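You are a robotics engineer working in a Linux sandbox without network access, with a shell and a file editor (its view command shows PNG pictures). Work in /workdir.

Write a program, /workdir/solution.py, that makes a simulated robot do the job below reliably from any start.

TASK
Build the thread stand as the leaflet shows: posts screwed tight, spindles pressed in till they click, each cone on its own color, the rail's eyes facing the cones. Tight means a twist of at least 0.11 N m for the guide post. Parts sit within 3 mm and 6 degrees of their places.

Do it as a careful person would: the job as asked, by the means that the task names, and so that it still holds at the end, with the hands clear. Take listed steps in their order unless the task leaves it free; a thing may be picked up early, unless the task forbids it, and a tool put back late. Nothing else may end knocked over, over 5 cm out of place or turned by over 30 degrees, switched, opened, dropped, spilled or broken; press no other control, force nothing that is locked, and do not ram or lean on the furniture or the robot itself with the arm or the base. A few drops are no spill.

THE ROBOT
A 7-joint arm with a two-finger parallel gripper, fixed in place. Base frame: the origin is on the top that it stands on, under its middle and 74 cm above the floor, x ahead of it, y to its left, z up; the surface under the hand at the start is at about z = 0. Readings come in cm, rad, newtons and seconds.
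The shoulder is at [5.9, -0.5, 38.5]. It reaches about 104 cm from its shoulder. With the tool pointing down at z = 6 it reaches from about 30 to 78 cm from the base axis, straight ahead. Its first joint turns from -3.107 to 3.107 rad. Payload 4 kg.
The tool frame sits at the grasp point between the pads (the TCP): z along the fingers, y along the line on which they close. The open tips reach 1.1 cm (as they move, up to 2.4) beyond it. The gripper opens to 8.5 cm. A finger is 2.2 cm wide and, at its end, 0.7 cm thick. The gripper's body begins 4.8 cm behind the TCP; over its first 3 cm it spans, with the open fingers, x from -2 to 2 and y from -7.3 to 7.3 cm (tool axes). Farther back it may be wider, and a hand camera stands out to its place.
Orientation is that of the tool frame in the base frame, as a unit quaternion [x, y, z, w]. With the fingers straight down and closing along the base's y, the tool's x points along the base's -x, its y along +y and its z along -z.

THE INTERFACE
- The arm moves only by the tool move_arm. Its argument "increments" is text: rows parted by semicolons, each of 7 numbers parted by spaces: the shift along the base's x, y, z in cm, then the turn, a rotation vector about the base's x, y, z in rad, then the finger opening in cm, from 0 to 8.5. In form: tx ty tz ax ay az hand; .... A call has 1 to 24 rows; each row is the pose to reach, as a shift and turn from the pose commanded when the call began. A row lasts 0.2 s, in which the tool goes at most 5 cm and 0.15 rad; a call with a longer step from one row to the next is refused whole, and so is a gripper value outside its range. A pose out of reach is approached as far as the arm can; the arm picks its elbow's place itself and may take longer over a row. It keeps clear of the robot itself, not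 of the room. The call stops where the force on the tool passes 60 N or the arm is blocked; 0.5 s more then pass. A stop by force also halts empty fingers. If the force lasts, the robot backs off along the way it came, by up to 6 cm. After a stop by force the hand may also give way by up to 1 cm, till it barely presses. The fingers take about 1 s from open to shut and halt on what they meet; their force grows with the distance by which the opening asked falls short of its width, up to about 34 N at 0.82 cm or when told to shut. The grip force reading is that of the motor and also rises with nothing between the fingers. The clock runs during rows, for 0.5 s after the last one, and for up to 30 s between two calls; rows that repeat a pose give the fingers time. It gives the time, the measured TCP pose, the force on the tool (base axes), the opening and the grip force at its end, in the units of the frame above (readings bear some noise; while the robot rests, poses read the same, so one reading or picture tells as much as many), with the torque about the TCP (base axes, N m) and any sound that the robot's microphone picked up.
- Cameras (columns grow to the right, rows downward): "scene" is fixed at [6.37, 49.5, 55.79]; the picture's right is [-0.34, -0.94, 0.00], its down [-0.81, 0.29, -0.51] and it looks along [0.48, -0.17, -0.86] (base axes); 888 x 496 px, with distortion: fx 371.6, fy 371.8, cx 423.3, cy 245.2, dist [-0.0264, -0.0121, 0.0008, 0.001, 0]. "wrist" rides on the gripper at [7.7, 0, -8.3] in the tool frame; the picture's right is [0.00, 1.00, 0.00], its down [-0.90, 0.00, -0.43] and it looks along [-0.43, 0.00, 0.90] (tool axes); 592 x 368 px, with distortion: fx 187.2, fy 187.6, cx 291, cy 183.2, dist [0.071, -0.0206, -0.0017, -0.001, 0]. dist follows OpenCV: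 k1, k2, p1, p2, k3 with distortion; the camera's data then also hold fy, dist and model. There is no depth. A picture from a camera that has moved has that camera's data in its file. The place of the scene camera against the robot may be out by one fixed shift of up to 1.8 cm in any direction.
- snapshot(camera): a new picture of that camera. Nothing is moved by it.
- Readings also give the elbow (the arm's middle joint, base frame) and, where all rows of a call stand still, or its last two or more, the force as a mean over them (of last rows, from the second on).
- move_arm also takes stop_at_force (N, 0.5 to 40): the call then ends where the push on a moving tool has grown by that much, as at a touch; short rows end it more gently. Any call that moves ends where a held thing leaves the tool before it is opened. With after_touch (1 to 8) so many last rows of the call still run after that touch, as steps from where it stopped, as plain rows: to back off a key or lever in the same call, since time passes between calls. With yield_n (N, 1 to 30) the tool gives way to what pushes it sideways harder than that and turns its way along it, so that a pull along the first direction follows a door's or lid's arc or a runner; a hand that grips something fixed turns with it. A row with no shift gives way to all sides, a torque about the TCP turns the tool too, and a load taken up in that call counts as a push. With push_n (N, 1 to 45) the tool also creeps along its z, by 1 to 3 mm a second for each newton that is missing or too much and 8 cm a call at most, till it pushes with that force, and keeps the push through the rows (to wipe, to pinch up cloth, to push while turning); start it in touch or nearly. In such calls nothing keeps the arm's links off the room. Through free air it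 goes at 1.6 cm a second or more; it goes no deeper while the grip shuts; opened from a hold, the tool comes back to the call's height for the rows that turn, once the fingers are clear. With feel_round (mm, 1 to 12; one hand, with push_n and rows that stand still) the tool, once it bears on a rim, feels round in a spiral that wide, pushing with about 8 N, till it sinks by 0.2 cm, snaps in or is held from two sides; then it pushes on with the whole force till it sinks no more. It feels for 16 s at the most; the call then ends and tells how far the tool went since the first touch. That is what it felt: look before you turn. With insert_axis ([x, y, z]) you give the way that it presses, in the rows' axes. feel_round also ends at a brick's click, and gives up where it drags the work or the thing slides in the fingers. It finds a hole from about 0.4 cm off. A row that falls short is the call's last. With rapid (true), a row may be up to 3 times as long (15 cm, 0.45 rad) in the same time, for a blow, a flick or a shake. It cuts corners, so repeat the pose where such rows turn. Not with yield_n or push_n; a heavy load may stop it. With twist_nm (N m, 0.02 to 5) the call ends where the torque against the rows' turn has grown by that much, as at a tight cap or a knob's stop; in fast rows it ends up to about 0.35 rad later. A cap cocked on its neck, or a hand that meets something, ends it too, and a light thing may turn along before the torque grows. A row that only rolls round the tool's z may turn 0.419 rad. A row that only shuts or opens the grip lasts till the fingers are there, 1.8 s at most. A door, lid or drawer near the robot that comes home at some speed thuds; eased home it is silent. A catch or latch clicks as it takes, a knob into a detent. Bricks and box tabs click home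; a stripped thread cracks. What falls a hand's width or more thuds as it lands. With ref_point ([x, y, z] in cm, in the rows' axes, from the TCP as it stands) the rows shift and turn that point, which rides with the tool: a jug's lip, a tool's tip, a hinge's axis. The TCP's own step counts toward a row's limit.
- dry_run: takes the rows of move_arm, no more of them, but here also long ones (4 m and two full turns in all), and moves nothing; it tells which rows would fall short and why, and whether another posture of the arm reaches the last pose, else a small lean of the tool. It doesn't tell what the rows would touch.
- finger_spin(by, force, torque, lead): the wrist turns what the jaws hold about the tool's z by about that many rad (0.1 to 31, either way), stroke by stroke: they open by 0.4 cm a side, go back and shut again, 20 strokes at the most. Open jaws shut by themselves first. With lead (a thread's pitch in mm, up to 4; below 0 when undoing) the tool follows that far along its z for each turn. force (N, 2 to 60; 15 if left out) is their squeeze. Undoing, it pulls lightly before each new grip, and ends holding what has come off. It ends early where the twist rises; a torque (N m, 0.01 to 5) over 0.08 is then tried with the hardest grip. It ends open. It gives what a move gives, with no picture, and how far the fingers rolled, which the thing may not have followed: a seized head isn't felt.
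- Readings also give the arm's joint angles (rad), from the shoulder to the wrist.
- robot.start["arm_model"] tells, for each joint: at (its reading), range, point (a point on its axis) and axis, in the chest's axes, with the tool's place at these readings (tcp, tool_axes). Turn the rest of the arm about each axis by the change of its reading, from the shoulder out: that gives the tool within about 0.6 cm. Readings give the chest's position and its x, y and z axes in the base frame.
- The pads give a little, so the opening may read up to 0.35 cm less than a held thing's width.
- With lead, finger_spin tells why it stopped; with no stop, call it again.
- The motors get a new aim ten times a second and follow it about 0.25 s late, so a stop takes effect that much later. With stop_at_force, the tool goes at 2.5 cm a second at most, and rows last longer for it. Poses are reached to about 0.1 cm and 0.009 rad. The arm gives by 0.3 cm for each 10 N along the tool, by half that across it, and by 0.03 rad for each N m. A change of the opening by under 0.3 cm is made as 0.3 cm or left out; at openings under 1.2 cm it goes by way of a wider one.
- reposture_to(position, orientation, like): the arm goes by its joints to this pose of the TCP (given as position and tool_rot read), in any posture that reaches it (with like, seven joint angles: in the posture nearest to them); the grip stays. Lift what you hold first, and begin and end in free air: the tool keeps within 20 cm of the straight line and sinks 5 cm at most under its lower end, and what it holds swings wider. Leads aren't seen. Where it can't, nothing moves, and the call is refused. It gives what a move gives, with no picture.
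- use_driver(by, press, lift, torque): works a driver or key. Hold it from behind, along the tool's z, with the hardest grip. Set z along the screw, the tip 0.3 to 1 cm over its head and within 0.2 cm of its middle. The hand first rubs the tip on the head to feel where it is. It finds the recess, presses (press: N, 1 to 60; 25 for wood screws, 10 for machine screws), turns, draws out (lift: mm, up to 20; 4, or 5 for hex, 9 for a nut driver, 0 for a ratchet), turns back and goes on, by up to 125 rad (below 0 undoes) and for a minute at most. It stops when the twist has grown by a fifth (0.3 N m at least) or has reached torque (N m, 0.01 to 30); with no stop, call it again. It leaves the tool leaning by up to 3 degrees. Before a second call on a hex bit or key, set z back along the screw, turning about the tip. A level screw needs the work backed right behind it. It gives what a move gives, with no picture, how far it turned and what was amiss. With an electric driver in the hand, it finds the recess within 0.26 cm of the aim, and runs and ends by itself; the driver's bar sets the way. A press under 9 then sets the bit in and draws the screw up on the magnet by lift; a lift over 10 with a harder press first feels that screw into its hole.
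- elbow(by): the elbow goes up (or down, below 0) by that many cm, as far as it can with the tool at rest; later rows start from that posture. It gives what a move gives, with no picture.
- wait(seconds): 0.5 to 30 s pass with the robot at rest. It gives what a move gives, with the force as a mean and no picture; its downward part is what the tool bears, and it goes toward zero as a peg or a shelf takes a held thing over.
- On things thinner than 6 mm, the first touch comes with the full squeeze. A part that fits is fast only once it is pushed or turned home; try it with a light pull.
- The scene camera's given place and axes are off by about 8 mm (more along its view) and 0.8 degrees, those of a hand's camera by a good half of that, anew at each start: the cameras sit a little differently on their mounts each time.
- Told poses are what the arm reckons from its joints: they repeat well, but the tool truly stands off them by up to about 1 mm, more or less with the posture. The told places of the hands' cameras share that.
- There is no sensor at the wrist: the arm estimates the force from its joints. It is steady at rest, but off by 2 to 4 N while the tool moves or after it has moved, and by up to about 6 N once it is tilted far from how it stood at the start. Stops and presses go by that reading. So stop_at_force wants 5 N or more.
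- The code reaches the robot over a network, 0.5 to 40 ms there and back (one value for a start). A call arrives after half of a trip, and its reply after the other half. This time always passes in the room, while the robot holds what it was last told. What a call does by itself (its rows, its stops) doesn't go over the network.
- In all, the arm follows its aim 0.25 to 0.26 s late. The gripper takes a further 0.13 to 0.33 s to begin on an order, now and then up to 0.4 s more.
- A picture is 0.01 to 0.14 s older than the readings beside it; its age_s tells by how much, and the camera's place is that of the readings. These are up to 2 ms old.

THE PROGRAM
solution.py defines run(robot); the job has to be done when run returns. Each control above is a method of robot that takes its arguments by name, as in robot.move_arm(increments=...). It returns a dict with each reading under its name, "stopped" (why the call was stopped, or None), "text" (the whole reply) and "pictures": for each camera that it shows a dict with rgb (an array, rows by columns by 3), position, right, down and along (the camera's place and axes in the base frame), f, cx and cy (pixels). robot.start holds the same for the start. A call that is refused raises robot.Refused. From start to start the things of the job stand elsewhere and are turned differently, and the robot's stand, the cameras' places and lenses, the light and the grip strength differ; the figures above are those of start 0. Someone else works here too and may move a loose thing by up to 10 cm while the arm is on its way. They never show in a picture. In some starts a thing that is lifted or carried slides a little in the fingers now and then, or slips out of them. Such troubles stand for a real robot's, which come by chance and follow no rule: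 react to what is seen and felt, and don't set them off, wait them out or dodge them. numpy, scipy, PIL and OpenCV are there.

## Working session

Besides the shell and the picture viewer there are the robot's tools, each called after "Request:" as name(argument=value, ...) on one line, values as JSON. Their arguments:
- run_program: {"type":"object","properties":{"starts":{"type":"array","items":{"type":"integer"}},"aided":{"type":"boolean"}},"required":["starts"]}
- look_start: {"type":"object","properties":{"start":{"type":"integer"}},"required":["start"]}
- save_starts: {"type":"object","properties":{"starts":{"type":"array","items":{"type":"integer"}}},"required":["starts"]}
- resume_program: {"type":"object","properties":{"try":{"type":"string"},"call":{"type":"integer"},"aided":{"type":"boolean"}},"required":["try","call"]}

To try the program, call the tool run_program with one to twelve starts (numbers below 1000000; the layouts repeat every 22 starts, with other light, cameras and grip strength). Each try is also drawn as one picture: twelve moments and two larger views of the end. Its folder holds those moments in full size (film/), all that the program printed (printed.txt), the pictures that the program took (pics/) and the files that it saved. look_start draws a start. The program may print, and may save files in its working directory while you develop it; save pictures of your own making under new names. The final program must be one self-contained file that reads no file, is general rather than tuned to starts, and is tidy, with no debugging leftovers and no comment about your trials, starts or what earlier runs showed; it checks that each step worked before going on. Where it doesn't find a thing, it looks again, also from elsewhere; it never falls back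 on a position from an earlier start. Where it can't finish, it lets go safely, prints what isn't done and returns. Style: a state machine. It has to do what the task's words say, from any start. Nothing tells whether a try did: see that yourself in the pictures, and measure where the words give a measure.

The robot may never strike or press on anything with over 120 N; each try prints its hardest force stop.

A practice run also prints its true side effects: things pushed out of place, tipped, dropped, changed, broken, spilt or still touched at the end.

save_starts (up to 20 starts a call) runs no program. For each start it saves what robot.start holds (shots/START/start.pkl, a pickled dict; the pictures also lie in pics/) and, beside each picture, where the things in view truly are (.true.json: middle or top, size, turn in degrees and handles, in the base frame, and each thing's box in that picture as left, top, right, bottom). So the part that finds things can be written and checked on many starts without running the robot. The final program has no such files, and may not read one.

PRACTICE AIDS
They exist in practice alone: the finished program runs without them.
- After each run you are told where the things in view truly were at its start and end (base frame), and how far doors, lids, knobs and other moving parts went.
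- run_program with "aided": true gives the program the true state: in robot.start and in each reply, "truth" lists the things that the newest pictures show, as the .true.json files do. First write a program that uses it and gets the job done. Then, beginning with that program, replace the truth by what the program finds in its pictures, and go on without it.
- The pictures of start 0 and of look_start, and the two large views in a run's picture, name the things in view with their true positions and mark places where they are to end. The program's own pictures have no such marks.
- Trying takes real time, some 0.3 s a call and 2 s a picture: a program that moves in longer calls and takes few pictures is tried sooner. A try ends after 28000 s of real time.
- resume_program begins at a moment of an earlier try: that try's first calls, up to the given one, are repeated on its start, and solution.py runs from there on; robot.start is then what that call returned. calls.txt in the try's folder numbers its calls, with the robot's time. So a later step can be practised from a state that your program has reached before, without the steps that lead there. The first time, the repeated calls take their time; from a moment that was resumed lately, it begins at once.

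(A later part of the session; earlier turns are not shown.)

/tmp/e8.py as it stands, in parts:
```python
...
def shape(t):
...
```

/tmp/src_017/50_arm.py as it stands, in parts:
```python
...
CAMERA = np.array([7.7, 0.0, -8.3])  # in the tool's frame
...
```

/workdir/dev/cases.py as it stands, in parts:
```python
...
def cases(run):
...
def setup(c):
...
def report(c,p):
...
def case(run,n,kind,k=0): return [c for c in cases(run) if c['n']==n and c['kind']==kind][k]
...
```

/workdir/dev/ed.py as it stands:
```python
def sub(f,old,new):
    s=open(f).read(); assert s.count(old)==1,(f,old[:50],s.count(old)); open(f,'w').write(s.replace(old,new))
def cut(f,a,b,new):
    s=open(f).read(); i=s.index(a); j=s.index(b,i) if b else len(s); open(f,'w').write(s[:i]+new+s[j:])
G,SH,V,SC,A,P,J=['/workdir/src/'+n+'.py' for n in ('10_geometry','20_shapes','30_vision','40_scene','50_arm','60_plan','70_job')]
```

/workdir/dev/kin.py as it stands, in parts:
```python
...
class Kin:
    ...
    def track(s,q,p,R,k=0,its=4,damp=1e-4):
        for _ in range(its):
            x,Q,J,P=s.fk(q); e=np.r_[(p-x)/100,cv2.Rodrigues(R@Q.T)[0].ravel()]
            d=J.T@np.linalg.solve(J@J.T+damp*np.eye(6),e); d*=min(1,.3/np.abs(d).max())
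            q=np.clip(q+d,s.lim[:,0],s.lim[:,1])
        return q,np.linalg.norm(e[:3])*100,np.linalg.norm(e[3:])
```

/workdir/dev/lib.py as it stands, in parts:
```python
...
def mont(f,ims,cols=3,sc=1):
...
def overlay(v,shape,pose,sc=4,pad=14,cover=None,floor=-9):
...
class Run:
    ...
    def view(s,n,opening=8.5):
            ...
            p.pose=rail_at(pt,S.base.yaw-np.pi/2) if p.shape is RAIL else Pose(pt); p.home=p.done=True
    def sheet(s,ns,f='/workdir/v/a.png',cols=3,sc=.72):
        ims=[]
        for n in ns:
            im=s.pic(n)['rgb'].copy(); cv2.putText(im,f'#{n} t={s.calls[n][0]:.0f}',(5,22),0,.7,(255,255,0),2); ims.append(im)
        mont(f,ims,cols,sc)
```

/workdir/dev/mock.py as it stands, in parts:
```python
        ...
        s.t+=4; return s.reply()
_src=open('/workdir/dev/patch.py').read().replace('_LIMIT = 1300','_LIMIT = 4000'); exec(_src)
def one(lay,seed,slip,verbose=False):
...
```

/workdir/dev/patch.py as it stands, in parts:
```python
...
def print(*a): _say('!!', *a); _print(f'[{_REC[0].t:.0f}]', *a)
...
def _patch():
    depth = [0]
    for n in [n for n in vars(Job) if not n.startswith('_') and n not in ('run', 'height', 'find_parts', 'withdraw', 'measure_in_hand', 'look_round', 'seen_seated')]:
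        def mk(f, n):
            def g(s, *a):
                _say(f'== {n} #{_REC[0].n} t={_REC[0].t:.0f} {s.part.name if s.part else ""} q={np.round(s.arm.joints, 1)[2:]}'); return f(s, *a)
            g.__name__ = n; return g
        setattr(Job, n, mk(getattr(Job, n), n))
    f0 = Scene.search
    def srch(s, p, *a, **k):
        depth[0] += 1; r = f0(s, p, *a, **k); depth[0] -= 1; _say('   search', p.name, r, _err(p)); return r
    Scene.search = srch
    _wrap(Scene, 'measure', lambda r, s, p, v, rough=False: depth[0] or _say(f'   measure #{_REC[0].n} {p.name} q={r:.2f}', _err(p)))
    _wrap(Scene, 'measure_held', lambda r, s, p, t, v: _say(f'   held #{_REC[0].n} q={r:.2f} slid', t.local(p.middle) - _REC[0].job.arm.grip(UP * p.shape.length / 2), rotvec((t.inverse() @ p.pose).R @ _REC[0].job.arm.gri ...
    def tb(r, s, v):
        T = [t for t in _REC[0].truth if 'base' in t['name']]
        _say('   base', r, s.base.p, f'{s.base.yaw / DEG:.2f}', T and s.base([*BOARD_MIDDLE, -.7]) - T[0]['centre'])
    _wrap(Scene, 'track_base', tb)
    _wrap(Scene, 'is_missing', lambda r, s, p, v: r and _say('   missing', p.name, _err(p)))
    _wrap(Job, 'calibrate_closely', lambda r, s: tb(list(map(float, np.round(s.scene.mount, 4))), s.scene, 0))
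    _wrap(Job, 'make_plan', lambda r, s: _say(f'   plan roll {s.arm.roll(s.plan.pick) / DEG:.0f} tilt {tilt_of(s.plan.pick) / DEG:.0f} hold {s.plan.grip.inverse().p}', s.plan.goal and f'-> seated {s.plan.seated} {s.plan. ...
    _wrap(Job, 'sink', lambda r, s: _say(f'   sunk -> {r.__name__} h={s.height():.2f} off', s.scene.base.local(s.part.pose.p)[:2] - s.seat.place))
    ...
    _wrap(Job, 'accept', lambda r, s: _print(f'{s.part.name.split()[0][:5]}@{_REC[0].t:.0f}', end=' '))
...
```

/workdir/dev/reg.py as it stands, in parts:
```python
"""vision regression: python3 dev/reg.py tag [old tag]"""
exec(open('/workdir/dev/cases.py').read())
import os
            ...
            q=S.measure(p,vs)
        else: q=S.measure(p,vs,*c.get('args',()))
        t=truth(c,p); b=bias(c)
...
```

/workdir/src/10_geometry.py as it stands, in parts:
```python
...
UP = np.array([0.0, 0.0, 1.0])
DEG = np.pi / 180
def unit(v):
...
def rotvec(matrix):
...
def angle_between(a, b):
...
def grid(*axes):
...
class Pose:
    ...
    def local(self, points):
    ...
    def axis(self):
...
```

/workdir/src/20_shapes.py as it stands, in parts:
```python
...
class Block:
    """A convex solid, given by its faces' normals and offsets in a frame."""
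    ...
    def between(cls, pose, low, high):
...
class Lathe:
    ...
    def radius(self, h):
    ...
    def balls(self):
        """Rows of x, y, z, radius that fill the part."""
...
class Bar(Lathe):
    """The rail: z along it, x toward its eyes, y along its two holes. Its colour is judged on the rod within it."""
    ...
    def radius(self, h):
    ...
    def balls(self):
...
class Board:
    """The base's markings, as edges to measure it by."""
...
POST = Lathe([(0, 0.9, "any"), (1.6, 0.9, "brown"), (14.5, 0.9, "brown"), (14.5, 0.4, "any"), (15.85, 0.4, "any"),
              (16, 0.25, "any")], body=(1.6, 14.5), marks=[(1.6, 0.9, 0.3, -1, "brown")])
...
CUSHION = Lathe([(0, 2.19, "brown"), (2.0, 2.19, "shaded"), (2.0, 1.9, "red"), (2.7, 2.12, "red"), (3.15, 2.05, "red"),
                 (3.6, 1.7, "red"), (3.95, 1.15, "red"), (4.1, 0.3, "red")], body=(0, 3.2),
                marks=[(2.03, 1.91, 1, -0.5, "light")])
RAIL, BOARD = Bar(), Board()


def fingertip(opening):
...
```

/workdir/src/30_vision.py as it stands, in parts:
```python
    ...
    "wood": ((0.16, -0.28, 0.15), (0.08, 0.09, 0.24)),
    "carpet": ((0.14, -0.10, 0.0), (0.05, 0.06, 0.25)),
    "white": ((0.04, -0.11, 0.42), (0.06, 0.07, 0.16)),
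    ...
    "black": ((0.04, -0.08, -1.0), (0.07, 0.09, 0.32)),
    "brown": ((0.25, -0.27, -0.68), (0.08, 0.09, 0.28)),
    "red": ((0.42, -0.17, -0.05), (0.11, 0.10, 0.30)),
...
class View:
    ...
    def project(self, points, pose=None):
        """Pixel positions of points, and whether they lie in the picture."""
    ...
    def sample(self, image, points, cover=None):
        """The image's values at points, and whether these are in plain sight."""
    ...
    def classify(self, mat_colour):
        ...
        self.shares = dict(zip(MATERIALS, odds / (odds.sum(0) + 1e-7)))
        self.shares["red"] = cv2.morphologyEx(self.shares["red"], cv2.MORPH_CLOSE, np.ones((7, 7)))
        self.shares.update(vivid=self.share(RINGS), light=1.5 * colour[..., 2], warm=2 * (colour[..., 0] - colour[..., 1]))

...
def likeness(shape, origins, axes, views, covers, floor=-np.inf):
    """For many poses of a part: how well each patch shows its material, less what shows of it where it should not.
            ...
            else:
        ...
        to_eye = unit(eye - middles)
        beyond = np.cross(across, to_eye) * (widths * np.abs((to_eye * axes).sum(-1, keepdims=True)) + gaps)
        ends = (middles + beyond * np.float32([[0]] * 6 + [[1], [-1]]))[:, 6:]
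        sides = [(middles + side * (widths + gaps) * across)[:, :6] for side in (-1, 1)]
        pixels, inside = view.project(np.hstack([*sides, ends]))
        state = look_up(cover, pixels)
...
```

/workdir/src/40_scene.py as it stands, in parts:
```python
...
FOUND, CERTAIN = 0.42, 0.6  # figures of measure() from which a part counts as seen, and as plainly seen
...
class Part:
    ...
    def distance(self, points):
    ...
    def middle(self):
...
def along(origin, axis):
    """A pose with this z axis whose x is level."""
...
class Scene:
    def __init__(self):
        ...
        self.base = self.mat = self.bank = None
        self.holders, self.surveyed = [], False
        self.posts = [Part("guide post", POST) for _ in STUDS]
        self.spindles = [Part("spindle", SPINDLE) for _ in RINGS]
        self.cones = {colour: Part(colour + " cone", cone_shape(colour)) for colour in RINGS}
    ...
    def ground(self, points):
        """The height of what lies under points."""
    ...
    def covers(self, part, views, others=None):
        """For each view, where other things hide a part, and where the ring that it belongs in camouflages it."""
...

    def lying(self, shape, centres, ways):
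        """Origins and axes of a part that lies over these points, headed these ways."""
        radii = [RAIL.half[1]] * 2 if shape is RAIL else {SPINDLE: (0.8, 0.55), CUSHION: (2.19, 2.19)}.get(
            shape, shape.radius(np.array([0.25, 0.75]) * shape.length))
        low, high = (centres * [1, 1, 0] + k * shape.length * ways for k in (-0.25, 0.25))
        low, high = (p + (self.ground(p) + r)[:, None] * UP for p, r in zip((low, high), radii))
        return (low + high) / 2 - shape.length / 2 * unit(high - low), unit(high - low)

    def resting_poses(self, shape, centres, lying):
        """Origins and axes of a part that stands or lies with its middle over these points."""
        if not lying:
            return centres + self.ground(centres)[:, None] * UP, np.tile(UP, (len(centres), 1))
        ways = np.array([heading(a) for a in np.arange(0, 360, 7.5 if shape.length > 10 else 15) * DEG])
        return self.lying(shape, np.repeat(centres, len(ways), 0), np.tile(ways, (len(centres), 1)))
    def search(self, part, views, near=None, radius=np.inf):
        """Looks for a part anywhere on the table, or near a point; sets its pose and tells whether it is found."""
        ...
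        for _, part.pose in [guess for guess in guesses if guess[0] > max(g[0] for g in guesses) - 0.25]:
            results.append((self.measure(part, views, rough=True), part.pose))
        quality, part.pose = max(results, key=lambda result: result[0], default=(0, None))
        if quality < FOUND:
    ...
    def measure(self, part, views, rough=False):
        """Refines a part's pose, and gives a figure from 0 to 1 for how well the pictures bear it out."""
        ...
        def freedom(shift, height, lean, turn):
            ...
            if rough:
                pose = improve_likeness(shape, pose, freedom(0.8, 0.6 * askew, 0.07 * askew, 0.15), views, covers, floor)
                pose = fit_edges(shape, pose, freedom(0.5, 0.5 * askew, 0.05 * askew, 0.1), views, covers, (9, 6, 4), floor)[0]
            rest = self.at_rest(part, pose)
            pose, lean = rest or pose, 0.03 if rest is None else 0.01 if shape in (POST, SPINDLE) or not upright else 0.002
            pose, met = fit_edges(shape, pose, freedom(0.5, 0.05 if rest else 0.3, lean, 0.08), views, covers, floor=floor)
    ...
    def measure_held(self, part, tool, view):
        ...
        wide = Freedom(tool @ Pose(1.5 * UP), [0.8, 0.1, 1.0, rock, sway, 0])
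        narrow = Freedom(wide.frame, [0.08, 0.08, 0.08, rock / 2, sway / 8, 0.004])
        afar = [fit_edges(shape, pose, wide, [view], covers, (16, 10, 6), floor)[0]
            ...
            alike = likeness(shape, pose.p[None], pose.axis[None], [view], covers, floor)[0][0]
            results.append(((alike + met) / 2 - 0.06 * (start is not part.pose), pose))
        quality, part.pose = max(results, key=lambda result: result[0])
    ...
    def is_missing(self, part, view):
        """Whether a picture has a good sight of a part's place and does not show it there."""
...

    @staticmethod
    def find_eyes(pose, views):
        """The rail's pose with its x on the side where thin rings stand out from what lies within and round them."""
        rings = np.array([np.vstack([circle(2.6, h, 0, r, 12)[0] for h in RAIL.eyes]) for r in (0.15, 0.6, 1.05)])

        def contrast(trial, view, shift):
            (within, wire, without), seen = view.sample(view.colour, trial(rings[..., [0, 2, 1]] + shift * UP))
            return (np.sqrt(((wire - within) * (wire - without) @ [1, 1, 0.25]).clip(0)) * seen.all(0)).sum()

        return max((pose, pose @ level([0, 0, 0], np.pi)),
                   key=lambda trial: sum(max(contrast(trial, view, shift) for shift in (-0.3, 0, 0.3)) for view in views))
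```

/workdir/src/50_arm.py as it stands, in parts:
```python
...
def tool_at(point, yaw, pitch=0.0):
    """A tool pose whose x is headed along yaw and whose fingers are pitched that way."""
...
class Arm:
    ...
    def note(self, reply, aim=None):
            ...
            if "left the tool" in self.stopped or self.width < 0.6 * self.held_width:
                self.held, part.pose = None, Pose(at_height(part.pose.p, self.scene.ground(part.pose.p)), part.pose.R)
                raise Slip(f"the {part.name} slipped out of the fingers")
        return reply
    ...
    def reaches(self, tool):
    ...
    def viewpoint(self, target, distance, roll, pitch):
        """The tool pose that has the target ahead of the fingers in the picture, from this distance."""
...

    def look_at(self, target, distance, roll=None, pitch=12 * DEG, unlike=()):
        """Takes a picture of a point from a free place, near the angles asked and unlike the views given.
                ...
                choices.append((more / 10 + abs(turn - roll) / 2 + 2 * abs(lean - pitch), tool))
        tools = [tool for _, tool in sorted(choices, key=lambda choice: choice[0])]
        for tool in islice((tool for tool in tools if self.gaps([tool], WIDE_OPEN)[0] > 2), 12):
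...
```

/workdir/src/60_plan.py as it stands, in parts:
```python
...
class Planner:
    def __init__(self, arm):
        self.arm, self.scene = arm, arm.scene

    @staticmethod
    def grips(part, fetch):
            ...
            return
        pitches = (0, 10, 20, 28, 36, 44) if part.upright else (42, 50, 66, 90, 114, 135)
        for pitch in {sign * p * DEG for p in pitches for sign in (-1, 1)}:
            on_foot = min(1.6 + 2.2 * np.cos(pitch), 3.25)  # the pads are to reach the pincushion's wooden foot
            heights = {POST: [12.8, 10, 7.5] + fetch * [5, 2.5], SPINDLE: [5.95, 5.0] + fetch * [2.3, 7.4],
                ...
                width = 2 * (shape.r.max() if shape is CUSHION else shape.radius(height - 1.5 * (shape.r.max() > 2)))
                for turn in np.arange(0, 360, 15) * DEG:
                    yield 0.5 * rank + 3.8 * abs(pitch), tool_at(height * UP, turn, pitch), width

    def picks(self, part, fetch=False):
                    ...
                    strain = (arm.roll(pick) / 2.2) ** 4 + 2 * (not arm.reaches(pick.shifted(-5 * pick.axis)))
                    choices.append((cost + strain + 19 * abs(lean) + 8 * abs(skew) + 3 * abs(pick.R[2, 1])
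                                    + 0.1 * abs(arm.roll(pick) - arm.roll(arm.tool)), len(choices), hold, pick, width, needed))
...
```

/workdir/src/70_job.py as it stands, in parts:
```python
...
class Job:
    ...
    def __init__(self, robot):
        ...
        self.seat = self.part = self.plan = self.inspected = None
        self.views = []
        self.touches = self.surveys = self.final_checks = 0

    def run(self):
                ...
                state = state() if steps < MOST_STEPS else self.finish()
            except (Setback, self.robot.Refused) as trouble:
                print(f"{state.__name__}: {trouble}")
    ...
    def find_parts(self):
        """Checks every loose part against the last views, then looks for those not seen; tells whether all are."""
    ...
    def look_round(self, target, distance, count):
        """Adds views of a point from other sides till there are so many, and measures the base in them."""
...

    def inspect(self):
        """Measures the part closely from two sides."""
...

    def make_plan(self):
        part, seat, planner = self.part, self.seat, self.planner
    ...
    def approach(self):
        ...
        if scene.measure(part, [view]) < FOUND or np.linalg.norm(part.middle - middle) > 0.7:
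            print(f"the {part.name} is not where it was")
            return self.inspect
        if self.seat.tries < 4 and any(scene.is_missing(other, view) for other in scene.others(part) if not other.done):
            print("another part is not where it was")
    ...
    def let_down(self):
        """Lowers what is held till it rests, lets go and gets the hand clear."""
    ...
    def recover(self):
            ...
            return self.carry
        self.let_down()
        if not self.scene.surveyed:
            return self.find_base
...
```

```bash
cd /workdir; sed -i "s/else: q=S.measure(p,vs,\*c.get('args',()))/else: q=S.measure(p,vs,*c['args'],**c['kw'])/" dev/reg.py; export OMP_NUM_THREADS=1; time python3 dev/reg.py a 2>&1 | tail; cat > /tmp/e2.py <<'E'
exec(open('/workdir/dev/ed.py').read())
sub(V,'''    "carpet":''','''    "shaded wood": ((0.18, -0.26, -0.3), (0.035, 0.05, 0.25)),
    "carpet":''')
sub(V,'"brown": ((0.25, -0.27, -0.68), (0.08, 0.09, 0.28))','"brown": ((0.27, -0.27, -0.6), (0.08, 0.09, 0.3))')
sub(V,'''        self.shares["red"] = cv2''','''        self.shares["wood"] += self.shares.pop("shaded wood")
        self.shares["red"] = cv2''')
sub(SC,'''(9, 6, 4), floor)[0]
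''','''(9, 6, 4), floor)[0]
                pose = self.find_ferrule(pose, views) if shape is POST and not upright else pose
''')
open(SC,'a').write('''
    @staticmethod
    def find_ferrule(pose, views):
        """A lying post's pose with its origin at the end where the brass is as wide as the post."""
        off, side, h = grid([0.62, 1.35], [-1, 1], [0.3, 0.6, 0.9, 1.2]).T

        def brass(trial, view):
            across = unit(np.cross(trial.axis, view.pose.p - trial.p))
            blue, seen = view.sample(view.colour[..., 1], trial(np.outer(h, UP)) + np.outer(off * side, across))
            (on, beside), seen = blue.reshape(2, -1), seen.reshape(2, -1).all(0)
            return (beside - on)[seen].sum()

        return max((pose, along(pose(POST.length * UP), -pose.axis)),
                   key=lambda trial: sum(brass(trial, view) for view in views))
''')
E
python3 /tmp/e2.py; python3 dev/reg.py b a
```

```text
start2 199 inspect pincushion q 0.39>0.52 [-0.06 -0.03  0.05] [-0.06 -0.03  0.05] 0.3>0.4
start2 199 inspect pincushion q 0.00>0.52 [0. 0. 0.] [-0.05 -0.03  0.05] 0.0>0.4
start2 211 find_pa pincushion q 0.65>0.73 [-0.01 -0.09  0.11] [-0.02 -0.09  0.11] 0.1>0.1
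start2 219 inspect pincushion q 0.38>0.50 [ 0.06 -0.01  0.04] [ 0.06 -0.    0.05] 0.3>0.3
start2 219 inspect pincushion q 0.00>0.49 [0. 0. 0.] [ 0.07 -0.    0.05] 0.0>0.3
start2 231 find_pa pincushion q 0.66>0.76 [-0.04 -0.06  0.07] [-0.04 -0.06  0.07] 0.1>0.1
start2 239 inspect pincushion q 0.38>0.48 [ 0.02 -0.03  0.02] [ 0.03 -0.01  0.03] 0.3>0.2
start2 239 inspect pincushion q 0.00>0.48 [0. 0. 0.] [ 0.04 -0.01  0.03] 0.0>0.2
start5 82 inspect guide post q 0.30>0.21 [ 3.28 -0.62  7.07] [ 3.51 -0.72  7.27] -81.2>-78.8
start5 82 inspect guide post q 0.66>0.65 [-0.06 -0.09 -0.87] [ 0.01 -0.1  -0.88] -5.9>13.7
start5 107 inspect guide post q 0.70>0.76 [ 0.2  -0.05  0.06] [ 0.   -0.05  0.03] -0.2>0.1
start5 366 find_pa spindle q 0.44>0.44 [  2.8  -10.17   1.76] [  2.84 -10.15   1.95] 9.6>9.5
start5 525 inspect spindle q 0.53>0.54 [ 2.79 -4.33 -5.77] [ 3.59 -4.38 -4.82] 96.5>93.7
start5 535 inspect spindle q 0.00>0.64 [0. 0. 0.] [ 15.84 -14.21  -0.34] 0.0>22.6
start15 82 inspect guide post q -0.05>0.00 [-4.33  2.97  1.97] [-4.34  2.83  0.02] 1.9>0.7
start17 206 inspect pincushion q 0.43>0.52 [-0.01  0.03 -0.01] [-0.    0.03 -0.  ] 0.4>0.3
start17 206 inspect pincushion q 0.42>0.52 [-0.01  0.03 -0.01] [-0.    0.03 -0.  ] 0.4>0.3
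start17 219 inspect pincushion q 0.43>0.53 [-0.    0.03  0.01] [-0.    0.03  0.01] 0.3>0.3
start17 219 inspect pincushion q 0.43>0.53 [-0.    0.03  0.01] [-0.    0.03  0.01] 0.3>0.3
start17 223 approac pincushion q 0.00>0.36 [-0.   -0.02  0.01] [-0.   -0.02  0.01] -0.0>-0.0
start17 232 inspect pincushion q 0.43>0.50 [ 0.02  0.03 -0.02] [ 0.03  0.02 -0.01] 0.3>0.1
start17 232 inspect pincushion q 0.43>0.50 [ 0.02  0.02 -0.02] [ 0.03  0.01 -0.01] 0.3>0.1
post 86 [0.776 0.761 0.097 0.095]
pincushion 45 [0.657 0.706 0.065 0.08 ]
cone 76 [0.839 0.839 0.079 0.079]
rail 20 [0.919 0.919 0.091 0.091]
spindle 90 [0.76  0.767 0.083 0.083]
real	3m34.290s
user	3m32.623s
sys	0m1.312s
```

```bash
cd /workdir; cat > /tmp/e3.py <<'E'
exec(open('/workdir/dev/ed.py').read())
cut(SC,'    def lying(self','    def resting_poses','''    def lying(self, shape, centres, ways):
        """Origins and axes of a part that lies over these points, headed these ways, on the highest things under it."""
        offsets = np.linspace(-0.46, 0.46, 12) * shape.length
        radii = {RAIL: RAIL.half[1], CUSHION: CUSHION.r.max()}.get(shape, shape.radius(offsets + shape.length / 2))
        heights = self.ground(centres[:, None] + offsets[:, None] * ways[:, None]) + radii
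        i, j = grid(range(6), range(6, 12)).T
        slopes = (heights[:, j] - heights[:, i]) / (offsets[j] - offsets[i])
        middles = heights[:, i] - slopes * offsets[i]
        best = np.arange(len(centres)), middles.argmax(1)
        axes = unit(ways + np.outer(slopes[best], UP))
        return centres * [1, 1, 0] + np.outer(middles[best], UP) - shape.length / 2 * axes, axes

''')
E
python3 /tmp/e3.py; cat > /tmp/p4.py <<'E'
exec(open('/workdir/dev/cases.py').read())
for run,n,kind in (('018_start5',82,'search'),('018_start5',193,'search'),('018_start5',207,'measure'),('018_start5',198,'measure')):
    c=case(run,n,kind); S,p,vs=setup(c)
    if kind=='search': S.search(p,vs,*c['args']); q=S.measure(p,vs)
    else: q=S.measure(p,vs,*c['args'],**c['kw'])
    print(n,q,report(c,p))
ims=[]
for run,n in (('018_start2',199),('018_start2',211),('018_start17',206),('018_start17',210),('018_start17',223)):
    c=[c for c in cases(run) if c['n']==n and c['part']==9 and c['kind'] in('measure','search')][0]; S,p,vs=setup(c)
    if c['kind']=='search': S.search(p,vs)
    q=S.measure(p,vs,True); print(n,q)
    for v,cv in zip(vs,S.covers(p,vs)):
        keep=dict(v.shares); L=lambda:likeness(CUSHION,p.pose.p[None],p.pose.axis[None],[v],[cv])[0].round(2)
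        a=L(); v.shares['brown']=keep['brown']*0; b=L(); v.shares=dict(keep); v.shares['red']=keep['red']*0; r=L(); v.shares=keep
        print('   all',a,'red only',b,'brown only',r)
        px=v.project(p.middle[None])[0][0].astype(int); sl=np.s_[max(px[1]-40,0):px[1]+40,max(px[0]-40,0):px[0]+40]
        if n!=211: ims+=[overlay(v,CUSHION,p.pose,3),cv2.resize(np.dstack([v.shares['red'],v.shares['brown'],cv/2])[sl]*255,None,fx=3,fy=3)]
mont('/workdir/v/a.png',ims,4)
E
OMP_NUM_THREADS=1 python3 /tmp/p4.py
```

```text
82 0.6560509293097586 [56.38 26.56  3.46] err [-0.03 -0.06 -0.31] tilt 101.7/86
193 0.7777895807524523 [29.5  37.95  3.05] err [-0.03  0.01 -0.22] tilt 73.6/73
207 0.7828522267294833 [29.5  37.94  3.08] err [-0.06 -0.02 -0.19] tilt 73.2/73
198 0.0 [29.58 38.03  3.03] err [ 0.02  0.11 -0.24] tilt 73.5/73
199 0.5160405187568703
   all [0.33] red only [0.09] brown only [0.23]
   all [0.4] red only [0.1] brown only [0.3]
211 0.7324537792763676
   all [0.7] red only [-0.03] brown only [0.74]
   all [0.58] red only [0.14] brown only [0.44]
   all [0.] red only [0.] brown only [0.]
206 0.5227995451489331
   all [0.32] red only [0.14] brown only [0.18]
   all [0.44] red only [0.13] brown only [0.31]
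210 0.3885647975638019
   all [0.26] red only [0.07] brown only [0.19]
223 0.363731253911574
   all [0.25] red only [0.05] brown only [0.21]
```

View /workdir/v/a.png

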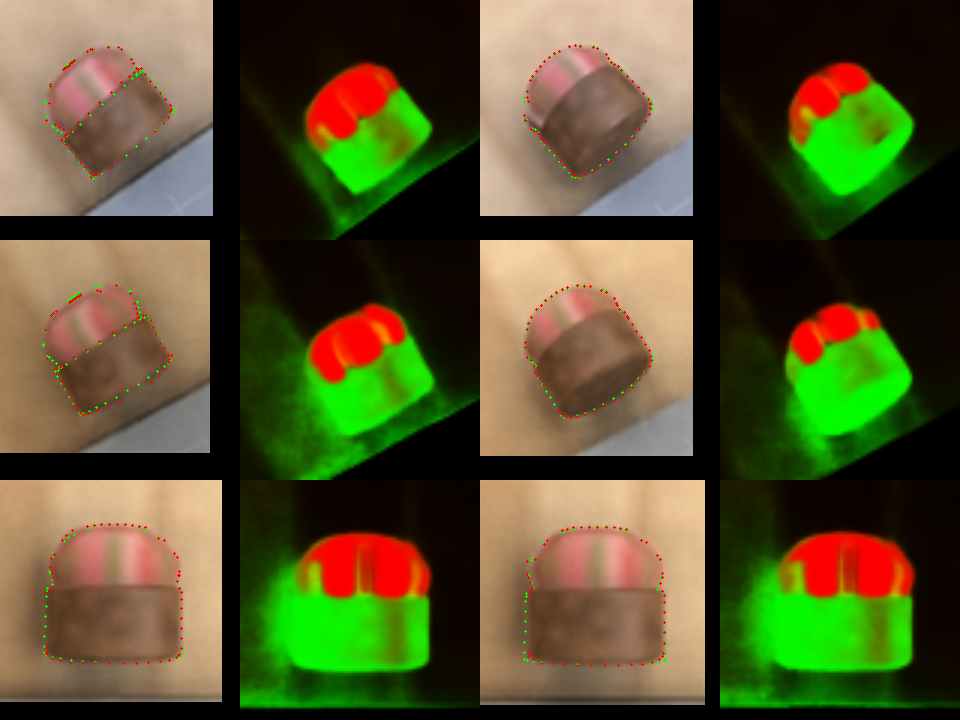

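```bash
cd /workdir; awk '/#33[0-9] /{f=1} f' runs/018_start5/trace.txt | cut -c1-170 | grep -v "base " | sed -n 1,125p
```

```text
   measure #337 spindle q=0.00 at [53.69 32.01  5.46] err [-1.01 10.01 -0.14] tilt 0.5/0
   search spindle False none
== search_table #337 t=630 spindle q=[ 0.6  2.3 -0.1 -0.2 -0.7]
   search spindle False none
   search spindle True at [68.42 22.5   7.17] err [  2.92 -10.1    1.57] tilt 9.4/0
== choose #366 t=663 spindle q=[ 0.3  0.5 -0.1  1.5 -0.8]
== make_plan #366 t=663 spindle q=[ 0.3  0.5 -0.1  1.5 -0.8]
   plan roll -24 tilt 0 hold [0.   0.   5.95] -> seated True [50.15 36.57  2.67] roll -25 tilt 0
== approach #366 t=663 spindle q=[ 0.3  0.5 -0.1  1.5 -0.8]
   measure #371 spindle q=0.81 at [54.85 22.09  5.54] err [ 0.15  0.09 -0.06] tilt 0.3/0
== grip #371 t=677 spindle q=[ 0.4  1.5 -0.4  0.9 -0.1]
   #373 move_a {'stop_a': 12} [54.86, 22.06, 7.3] F [0.4, -2.1, 2.4] w 2.8   
== carry #374 t=682 spindle q=[ 0.3  1.5 -0.4  0.7 -0.1]
== align #377 t=686 spindle q=[ 0.3  1.4 -0.4  0.9 -0.2]
   held #378 q=0.81 slid [ 0.   -0.02 -0.03] [0.02 0.01 0.  ] at [50.15 36.6   9.85] err [ 0.15 -0.   -0.05] tilt 0.1/0
== sink #379 t=687 spindle q=[ 0.3  1.4 -0.4  0.8 -0.2]
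   #380 move_a {'stop_a': 9} [50.12, 36.57, 8.61] F [-0.1, -1.7, 0.3] w 0.99 stopped in row 10: the force on the tool changed by as much   
   sunk -> press h=-1.18 off [ 0.02 -0.02]
== press #380 t=690 spindle q=[ 0.3  1.4 -0.4  0.8 -0.2]
   #382 move_a {} [50.13, 36.57, 8.6] F [-2.0, -3.8, 11.8] w 0.99   
   #383 move_a {} [50.14, 36.58, 8.59] F [-3.4, -5.1, 16.8] w 0.99   
   #384 move_a {} [50.15, 36.59, 8.58] F [-4.6, -6.1, 23.3] w 0.99   
   #385 move_a {} [50.16, 36.54, 8.49] F [-5.6, -6.6, 25.9] w 0.99  snap 
== release #386 t=696 spindle q=[ 0.3  1.4 -0.4  0.8 -0.2]
== verify #389 t=698 spindle q=[ 0.3  1.4 -0.3  0.9 -0.2]
   measure #389 spindle q=0.67 at [50.17 36.56  6.79] err [ 0.17  0.06 -0.01] tilt 0.2/0
   seated True off [-0.03 -0.03]
== choose #389 t=698 spindle q=[ 0.3  1.4 -0.3  0.9 -0.2]
== accept #389 t=698 spindle q=[ 0.3  1.4 -0.3  0.9 -0.2]
== choose #389 t=698 spindle q=[ 0.3  1.4 -0.3  0.9 -0.2]
== make_plan #389 t=698 spindle q=[ 0.3  1.4 -0.3  0.9 -0.2]
   plan roll -29 tilt 0 hold [0.   0.   5.95] -> seated True [44.41 42.45  2.67] roll -33 tilt 0
== approach #389 t=698 spindle q=[ 0.3  1.4 -0.3  0.9 -0.2]
   measure #393 spindle q=0.82 at [65.59 32.57  5.55] err [ 0.09 -0.03 -0.05] tilt 0.2/0
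   missing spindle at [68.42 22.5   7.17] err [  2.92 -10.1    1.57] tilt 9.4/0
!! another part is not where it was
== search_table #393 t=702 spindle q=[ 0.4  0.8 -0.4  1.3 -0.3]
   missing spindle at [68.42 22.5   7.17] err [  2.92 -10.1    1.57] tilt 9.4/0
   search spindle False none
   search spindle True at [68.48 22.47  7.32] err [  2.98 -10.13   1.72] tilt 9.1/0
== choose #423 t=737 spindle q=[ 0.4  0.5 -0.2  1.4 -0.8]
== make_plan #423 t=737 spindle q=[ 0.4  0.5 -0.2  1.4 -0.8]
   plan roll -29 tilt 0 hold [0.   0.   5.95] -> seated True [44.46 42.44  2.67] roll -33 tilt 0
== approach #423 t=737 spindle q=[ 0.4  0.5 -0.2  1.4 -0.8]
   measure #427 spindle q=0.81 at [65.62 32.58  5.55] err [ 0.12 -0.02 -0.05] tilt 0.2/0
   missing spindle at [68.48 22.47  7.32] err [  2.98 -10.13   1.72] tilt 9.1/0
!! another part is not where it was
== search_table #427 t=748 spindle q=[ 0.4  0.8 -0.4  1.3 -0.3]
   missing spindle at [68.48 22.47  7.32] err [  2.98 -10.13   1.72] tilt 9.1/0
   search spindle False none
   search spindle True at [68.46 22.47  7.29] err [  2.96 -10.13   1.69] tilt 9.4/0
== choose #457 t=782 spindle q=[ 0.4  0.5 -0.2  1.4 -0.8]
== make_plan #457 t=782 spindle q=[ 0.4  0.5 -0.2  1.4 -0.8]
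   plan roll -29 tilt 0 hold [0.   0.   5.95] -> seated True [44.45 42.45  2.67] roll -33 tilt 0
== approach #457 t=782 spindle q=[ 0.4  0.5 -0.2  1.4 -0.8]
   measure #461 spindle q=0.80 at [65.61 32.58  5.55] err [ 0.11 -0.02 -0.05] tilt 0.2/0
   missing spindle at [68.46 22.47  7.29] err [  2.96 -10.13   1.69] tilt 9.4/0
!! another part is not where it was
== search_table #461 t=794 spindle q=[ 0.4  0.8 -0.4  1.3 -0.3]
   missing spindle at [68.46 22.47  7.29] err [  2.96 -10.13   1.69] tilt 9.4/0
   search spindle False none
   search spindle True at [68.47 22.5   7.26] err [  2.97 -10.1    1.66] tilt 9.4/0
== choose #491 t=827 spindle q=[ 0.3  0.5 -0.1  1.4 -0.8]
== make_plan #491 t=827 spindle q=[ 0.3  0.5 -0.1  1.4 -0.8]
   plan roll -29 tilt 0 hold [0.   0.   5.95] -> seated True [44.45 42.43  2.67] roll -33 tilt 0
== approach #491 t=827 spindle q=[ 0.3  0.5 -0.1  1.4 -0.8]
   measure #495 spindle q=0.82 at [65.6  32.58  5.55] err [ 0.1  -0.02 -0.05] tilt 0.1/0
== grip #495 t=839 spindle q=[ 0.3  0.8 -0.3  1.3 -0.4]
   #497 move_a {'stop_a': 12} [65.51, 32.5, 7.29] F [0.3, -1.6, 0.1] w 2.76   
== carry #498 t=844 spindle q=[ 0.4  0.8 -0.4  1.1 -0.3]
== align #501 t=849 spindle q=[ 0.3  1.4 -0.3  0.9 -0.3]
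   held #502 q=0.80 slid [0.04 0.   0.02] [ 0.    0.13 -0.  ] at [44.39 42.41  9.84] err [ 0.09  0.01 -0.06] tilt 0.3/0
== sink #503 t=850 spindle q=[ 0.3  1.4 -0.3  0.8 -0.3]
   #504 move_a {'stop_a': 9} [44.36, 42.37, 8.62] F [0.5, -1.3, 0.7] w 0.99 stopped in row 11: the force on the tool changed by as much   
   sunk -> press h=-1.22 off [0.   0.04]
== press #504 t=853 spindle q=[ 0.3  1.4 -0.3  0.8 -0.3]
   #506 move_a {} [44.36, 42.39, 8.61] F [-1.6, -2.9, 11.5] w 0.99   
   #507 move_a {} [44.38, 42.41, 8.6] F [-2.9, -4.2, 16.7] w 0.99   
   #508 move_a {} [44.35, 42.4, 8.47] F [-4.1, -6.1, 21.9] w 0.99  snap 
== release #509 t=858 spindle q=[ 0.3  1.4 -0.3  0.8 -0.3]
== verify #512 t=861 spindle q=[ 0.3  1.4 -0.3  0.9 -0.4]
   measure #512 spindle q=0.61 at [44.45 42.45  6.79] err [ 0.15  0.05 -0.01] tilt 0.2/0
   seated True off [-0.02 -0.02]
== choose #512 t=861 spindle q=[ 0.3  1.4 -0.3  0.9 -0.4]
== accept #512 t=861 spindle q=[ 0.3  1.4 -0.3  0.9 -0.4]
== choose #512 t=861 spindle q=[ 0.3  1.4 -0.3  0.9 -0.4]
== make_plan #512 t=861 spindle q=[ 0.3  1.4 -0.3  0.9 -0.4]
   plan roll 10 tilt 1 hold [-0.    0.    5.95] -> seated True [38.71 48.34  2.67] roll 99 tilt 10
== approach #512 t=861 spindle q=[ 0.3  1.4 -0.3  0.9 -0.4]
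   measure #516 spindle q=0.32 at [68.81 22.65  7.43] err [ 18.81 -13.85   0.63] tilt 10.6/0
!! the spindle is not where it was
== inspect #516 t=865 spindle q=[ 0.2  0.9 -0.2  1.2  0.3]
   measure #525 spindle q=0.36 at [67.51 22.03  5.12] err [ 17.51 -14.47  -1.68] tilt 9.7/0
   search spindle True at [52.9  32.32  1.01] err [ 2.9  -4.18 -5.79] tilt 96.5/0 yaw 47.8/-31.0
== choose #525 t=870 spindle q=[-0.1  2.1 -0.3 -0.2  0.3]
== make_plan #525 t=870 spindle q=[-0.1  2.1 -0.3 -0.2  0.3]
!! make_plan: there is no way to grip the spindle
== recover #525 t=870 spindle q=[-0.1  2.1 -0.3 -0.2  0.3]
== let_down #525 t=870 spindle q=[-0.1  2.1 -0.3 -0.2  0.3]
== inspect #527 t=877 spindle q=[-0.1  2.1 -0.3 -0.2  0.3]
   measure #535 spindle q=0.00 at [53.49 32.24  1.96] err [ 3.49 -4.26 -4.84] tilt 93.0/0 yaw 43.5/-31.0
   search spindle False none
== search_table #535 t=882 spindle q=[-0.9  1.   0.3  1.2  1.8]
   search spindle False none
   search spindle True at [68.48 22.5   7.4 ] err [ 18.48 -14.     0.6 ] tilt 9.4/0
== choose #564 t=917 spindle q=[-0.1  0.5  0.2  1.4 -0.9]
== make_plan #564 t=917 spindle q=[-0.1  0.5  0.2  1.4 -0.9]
   plan roll 10 tilt 1 hold [-0.    0.    5.95] -> seated True [38.74 48.34  2.67] roll 99 tilt 10
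== approach #564 t=917 spindle q=[-0.1  0.5  0.2  1.4 -0.9]
   measure #568 spindle q=0.32 at [68.87 22.68  7.54] err [ 18.87 -13.82   0.74] tilt 10.5/0
!! the spindle is not where it was
== inspect #568 t=929 spindle q=[-0.2  0.9  0.2  1.2  0.1]
   measure #577 spindle q=0.35 at [67.47 22.05  5.24] err [ 17.47 -14.45  -1.56] tilt 9.8/0
   search spindle True at [53.39 32.08  1.96] err [ 3.39 -4.42 -4.84] tilt 93.6/0 yaw 47.6/-31.0
== choose #577 t=934 spindle q=[ 0.1  2.1  0.2 -0.2 -0.2]
== make_plan #577 t=934 spindle q=[ 0.1  2.1  0.2 -0.2 -0.2]
!! make_plan: there is no way to grip the spindle
== recover #577 t=934 spindle q=[ 0.1  2.1  0.2 -0.2 -0.2]
== let_down #577 t=934 spindle q=[ 0.1  2.1  0.2 -0.2 -0.2]
== inspect #579 t=941 spindle q=[ 0.1  2.1  0.2 -0.2 -0.2]
   measure #587 spindle q=0.00 at [52.9  31.71  1.93] err [ 2.9  -4.79 -4.87] tilt 93.3/0 yaw 43.5/-31.0
   search spindle True at [65.84 22.3   7.21] err [ 15.84 -14.2    0.41] tilt 19.9/0
== choose #587 t=946 spindle q=[-1.2  1.   0.6  1.3  1.6]
   #588 elbow {'by': 15} [59.57, 22.86, 12.74] F [0.4, -2.2, -3.2] w 8.53   
== make_plan #588 t=952 spindle q=[-0.3  1.  -0.3  1.3  2.1]
```

```bash
cd /workdir; cat > /tmp/e4.py <<'E'
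exec(open('/workdir/dev/ed.py').read())
# likeness: true ends
cut(V,'        beyond = np.cross(across, to_eye)','        sides = [(middles','''        lengthwise = np.cross(across, to_eye)
        beyond = lengthwise * (widths * np.abs((to_eye * axes).sum(-1, keepdims=True)) + gaps)
        ends = []
        for side in (1, -1):
            rims = middles + side * beyond
            farthest = (side * unit(rims - eye) * lengthwise[:, 3:4]).sum(-1).argmax(1)
            ends.append(rims[np.arange(len(rims)), farthest, None])
''')
sub(V,'np.hstack([*sides, ends])','np.hstack(sides + ends)')
sub(SH,'body=(0, 3.2),','body=(0, 4.1),')
sub(SC,'freedom(0.8, 0.6 * askew, 0.07 * askew, 0.15)','freedom(0.8, 0.6 * askew, 0.1 * askew, 0.15)')
# held
sub(SC,'[0.08, 0.08, 0.08, rock / 2, sway / 8, 0.004]','[0.12, 0.08, 0.15, rock / 2, sway / 6, 0.004]')
sub(SC,'0.06 * (start is not part.pose)','0.08 * (start is not part.pose)')
# refuted places
sub(SC,'''        self.holders, self.surveyed = [], False
''','''        self.holders, self.surveyed = [], False
        self.refuted = []  # places where a part was taken to be and was not
''')
sub(SC,'''            results.append((self.measure(part, views, rough=True), part.pose))
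''','''            quality = self.measure(part, views, rough=True)
            doubts = sum(np.linalg.norm(place - part.middle) < 2 for place in self.refuted)
            results.append((quality - 0.1 * doubts * (quality < CERTAIN), part.pose))
''')
sub(J,'''                part.pose = None
        for part in scene.parts:''','''                scene.refuted.append(part.middle)
                part.pose = None
        for part in scene.parts:''')
cut(J,'    def inspect(self):','    def make_plan','''    def locate(self):
        """Measures the part in the last views, or else searches them round its place; tells whether it is found."""
        scene, part, middle = self.scene, self.part, self.part.middle
        quality = scene.measure(part, self.views, rough=True)
        if quality < FOUND:
            scene.refuted.append(middle)
        return quality > CERTAIN or scene.search(part, self.views, middle, 30)

    def inspect(self):
        """Measures the part closely from two sides, and once more from across if it lies."""
        part, self.views = self.part, []
        self.look_round(part.middle, 24, 2)
        found = self.locate()
        if found and not part.upright:
            self.views += self.arm.look_at(part.middle, 20, unlike=self.views, about=part.pose.axis)
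            found = self.locate()
        if not found:
            return self.search_table
        self.inspected = part
        return self.choose if self.find_parts() or self.seat.tries > 3 else self.search_table

''')
cut(A,'    def look_at(self','        tools = [tool for _, tool in sorted','''    def look_at(self, target, distance, roll=None, pitch=12 * DEG, unlike=(), about=np.zeros(3)):
        """Takes a picture of a point from a free place near the angles asked, and unlike some views about an axis.

        Gives a list with the view in it, or an empty one if there is no such place.
        """
        roll = np.clip(self.roll(self.tool), -2, 2) if roll is None else roll
        across, choices = np.eye(3) - np.outer(about, about), []
        for more, turn, lean in grid([0, 4, 9], np.arange(-135, 136, 22.5) * DEG, np.arange(-24, 37, 12) * DEG):
            tool = self.viewpoint(target, distance + more, turn, lean)
            parallaxes = [angle_between(across @ (tool(CAMERA) - target), across @ (view.pose.p - target)) for view in unlike]
            if self.reaches(tool) and min(parallaxes, default=1) > 0.4:
                choices.append((more / 10 + abs(turn - roll) / 2 + 2 * abs(lean - pitch), tool))
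''')
# approach
sub(J,'''            print(f"the {part.name} is not where it was")
            return self.inspect
''','''            rechecked = np.linalg.norm(self.doubted - middle) < 0.5
            part.pose, self.doubted = before, middle
            if not rechecked or scene.is_missing(part, view):
                print(f"the {part.name} is not seen where it was")
                return self.inspect
''')
sub(J,'''        self.views = []
        self.touches =''','''        self.views = []
        self.doubted = np.zeros(3)  # the last place at which a part was hard to make out from over it
        self.touches =''')
# failed picks
sub(P,'''        self.arm, self.scene = arm, arm.scene
''','''        self.arm, self.scene = arm, arm.scene
        self.failed = []  # tool poses of picks that came to nothing
''')
sub(P,'''                    choices.append((cost + strain + 19''','''                    strain += sum(4 for old in self.failed
                                  if np.linalg.norm(old.p - pick.p) < 2 and np.linalg.norm(rotvec(old.R @ pick.R.T)) < 0.4)
                    choices.append((cost + strain + 19''')
sub(J,'''        self.let_down()
        if not self.scene.surveyed:''','''        if self.plan:
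            self.planner.failed.append(self.plan.pick)
        self.let_down()
        if not self.scene.surveyed:''')
# grips
sub(P,'''                for turn in np.arange(0, 360, 15) * DEG:
                    yield 0.5 * rank + 3.8 * abs(pitch), tool_at(height * UP, turn, pitch), width
''','''                if (PALM.distance(tool_at(height * UP, 0, pitch).local(balls[:, :3])) - balls[:, 3]).min() > 0.4:
                    for turn in np.arange(0, 360, 15) * DEG:
                        yield 0.5 * rank + 3.8 * abs(pitch) + 3 * end_on, tool_at(height * UP, turn, pitch), width
''')
sub(P,'''            on_foot = min(''','''            end_on = 30 * DEG < pitch < 56 * DEG  # to the wrist camera
            on_foot = min(''')
sub(P,'''        pitches = (0, 10''','''        balls = shape.balls()
        pitches = (0, 10''')
sub(SH,'''RAIL, BOARD = Bar(), Board()
''','''RAIL, BOARD = Bar(), Board()
PALM = Block.between(Pose([0, 0, 0]), [-2, -7.3, -12], [2, 7.3, -4.8])  # in the tool's frame
''')
sub(J,'except (Setback, self.robot.Refused) as trouble:','except (Setback, self.robot.Refused, ValueError, cv2.error) as trouble:')
sub('/workdir/dev/patch.py',"'look_round', 'seen_seated')","'look_round', 'seen_seated', 'locate')")
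sub('/workdir/dev/kin.py',"np.abs(d).max())","(np.abs(d).max()+1e-12))")
E
python3 /tmp/e4.py; export OMP_NUM_THREADS=1; (python3 dev/reg.py c b > /tmp/o1.txt 2>&1 &  python3 dev/mock.py all 1 0.25 > /tmp/o2.txt 2>&1; wait); cat /tmp/o1.txt; grep -E "RESULT|Error|File" /tmp/o2.txt | cut -c1-250
```

```text
start0 101 inspect spindle q -0.05>-0.05 [-1.99  2.59  3.91] [-2.01  2.71  3.69] -92.2>-93.1
start0 274 approac pincushion q 0.80>0.72 [0.1  0.09 0.07] [0.1  0.09 0.07] 0.0>0.0
start2 199 inspect pincushion q 0.52>0.63 [-0.06 -0.03  0.05] [-0.06 -0.03  0.05] 0.4>0.4
start2 199 inspect pincushion q 0.52>0.63 [-0.05 -0.03  0.05] [-0.06 -0.03  0.05] 0.4>0.4
start2 219 inspect pincushion q 0.50>0.62 [ 0.06 -0.    0.05] [ 0.07 -0.    0.05] 0.3>0.3
start2 219 inspect pincushion q 0.49>0.62 [ 0.07 -0.    0.05] [ 0.07 -0.    0.05] 0.3>0.3
start2 239 inspect pincushion q 0.48>0.61 [ 0.03 -0.01  0.03] [ 0.04 -0.01  0.03] 0.2>0.2
start2 239 inspect pincushion q 0.48>0.61 [ 0.04 -0.01  0.03] [ 0.04 -0.01  0.03] 0.2>0.2
start5 82 inspect guide post q 0.21>0.25 [ 3.51 -0.72  7.27] [ 3.03 -0.68  6.84] -78.8>-84.2
start5 82 inspect guide post q 0.65>0.66 [ 0.01 -0.1  -0.88] [-0.03 -0.06 -0.31] 13.7>15.7
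start5 86 approac guide post q 0.55>0.52 [ 0.   -0.4  -0.86] [-0.08 -0.19 -0.29] -5.9>-5.7
start5 337 inspect spindle q 0.00>0.37 [0. 0. 0.] [-11.98   8.22  -1.33] 0.0>11.5
start5 535 inspect spindle q 0.64>0.53 [ 15.84 -14.21  -0.34] [ 15.84 -14.19  -0.34] 22.6>22.9
start6 197 approac pincushion q 0.74>0.66 [ 0.06 -0.03 -0.04] [ 0.06 -0.03 -0.04] 0.0>0.0
start15 245 inspect pincushion q 0.76>0.68 [-0.08 -0.05 -0.03] [-0.08 -0.05 -0.03] 0.0>0.0
start15 250 approac pincushion q 0.78>0.70 [ 0.04 -0.02 -0.01] [ 0.04 -0.02 -0.01] 0.0>0.0
start17 206 inspect pincushion q 0.52>0.60 [-0.    0.03 -0.  ] [-0.    0.03 -0.  ] 0.3>0.3
start17 206 inspect pincushion q 0.52>0.60 [-0.    0.03 -0.  ] [-0.    0.03 -0.  ] 0.3>0.3
start17 210 approac pincushion q 0.36>0.50 [ 0.03  0.04 -0.  ] [ 0.03  0.04 -0.  ] -0.0>-0.0
start17 219 inspect pincushion q 0.53>0.61 [-0.    0.03  0.01] [-0.    0.03  0.01] 0.3>0.3
start17 219 inspect pincushion q 0.53>0.61 [-0.    0.03  0.01] [-0.    0.03  0.01] 0.3>0.3
start17 223 approac pincushion q 0.36>0.50 [-0.   -0.02  0.01] [-0.   -0.02  0.01] -0.0>-0.0
start17 232 inspect pincushion q 0.50>0.58 [ 0.03  0.02 -0.01] [ 0.03  0.01 -0.01] 0.1>0.1
start17 232 inspect pincushion q 0.50>0.59 [ 0.03  0.01 -0.01] [ 0.03  0.02 -0.01] 0.1>0.2
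post 86 [0.761 0.761 0.095 0.095]
pincushion 45 [0.706 0.664 0.08  0.08 ]
cone 76 [0.839 0.839 0.079 0.079]
rail 20 [0.919 0.919 0.091 0.091]
spindle 90 [0.767 0.767 0.083 0.084]
RESULT 0 1 OK gap (0.22, 'ground', 213) dry 34 q6 0.29 []
RESULT 1 1 OK gap (0.06, 'ground', 345) dry 62 q6 0.10 ['slip spindle lying z4.6', 'slip pink cone lying z3.6']
RESULT 2 1 OK gap (0.24, 'ground', 290) dry 51 q6 0.19 ['slip yellow cone lying z5.3', 'slip pincushion up z3.4']
RESULT 8 1 OK gap (0.01, 'ground', 233) dry 40 q6 0.43 ['slip rail lying z2.0']
RESULT 12 1 FAIL 7 a spindle pressed into the yellow ring gap (0.16, 'ground', 207) dry 398 q6 0.17 ['slip guide post lying z2.2', 'slip spindle lying z3.4', 'slip spindle lying z2.0', 'OUT OF REACH 276 [ 0.4  1.6  0.3  0.3 -0.5  2.  -0.2]', 'OUT OF 
RESULT 15 1 FAIL 4 the yellow cone on its spindle gap (0.22, 'ground', 161) dry 362 q6 -1.55 ['slip spindle up z8.1', 'slip spindle lying z2.0', 'slip spindle up z5.5', 'slip pink cone lying z6.2', 'slip pink cone up z6.0', 'slip yellow cone lying z3
RESULT 17 1 OK gap (0.13, 'ground', 465) dry 85 q6 0.11 ['slip guide post lying z2.2', 'slip spindle lying z4.6', 'slip blue cone lying z3.6', 'slip rail lying z2.0']
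RESULT 18 1 OK gap (0.12, 'ground', 216) dry 45 q6 0.44 ['slip rail lying z2.0']
RESULT 23 1 OK gap (0.14, 'ground', 424) dry 268 q6 0.11 ['slip pink cone lying z2.3', 'OUT OF REACH 200 [ 0.4  1.6  0.1  0.2 -0.7  2.  -0.7]', 'OUT OF REACH 394 [ 0.4  1.6  0.1  0.2 -0.7  2.  -0.7]', 'OUT OF REACH 395 [ 0.4  1.6  0.1  0.2 -0.7  2.  
RESULT 26 1 FAIL 6 a spindle pressed into the blue ring gap (0.1, 'ground', 151) dry 532 q6 -1.57 ['slip guide post lying z2.2', 'slip guide post up z9.3', 'slip guide post lying z2.2', 'slip spindle lying z4.5', 'slip spindle lying z2.0']
RESULT 31 1 OK gap (0.16, 'ground', 300) dry 52 q6 0.36 ['slip blue cone lying z3.6', 'slip blue cone up z6.0']
RESULT 33 1 OK gap (0.14, 'ground', 288) dry 51 q6 0.41 ['slip yellow cone up z6.0', 'slip rail lying z2.0']
```

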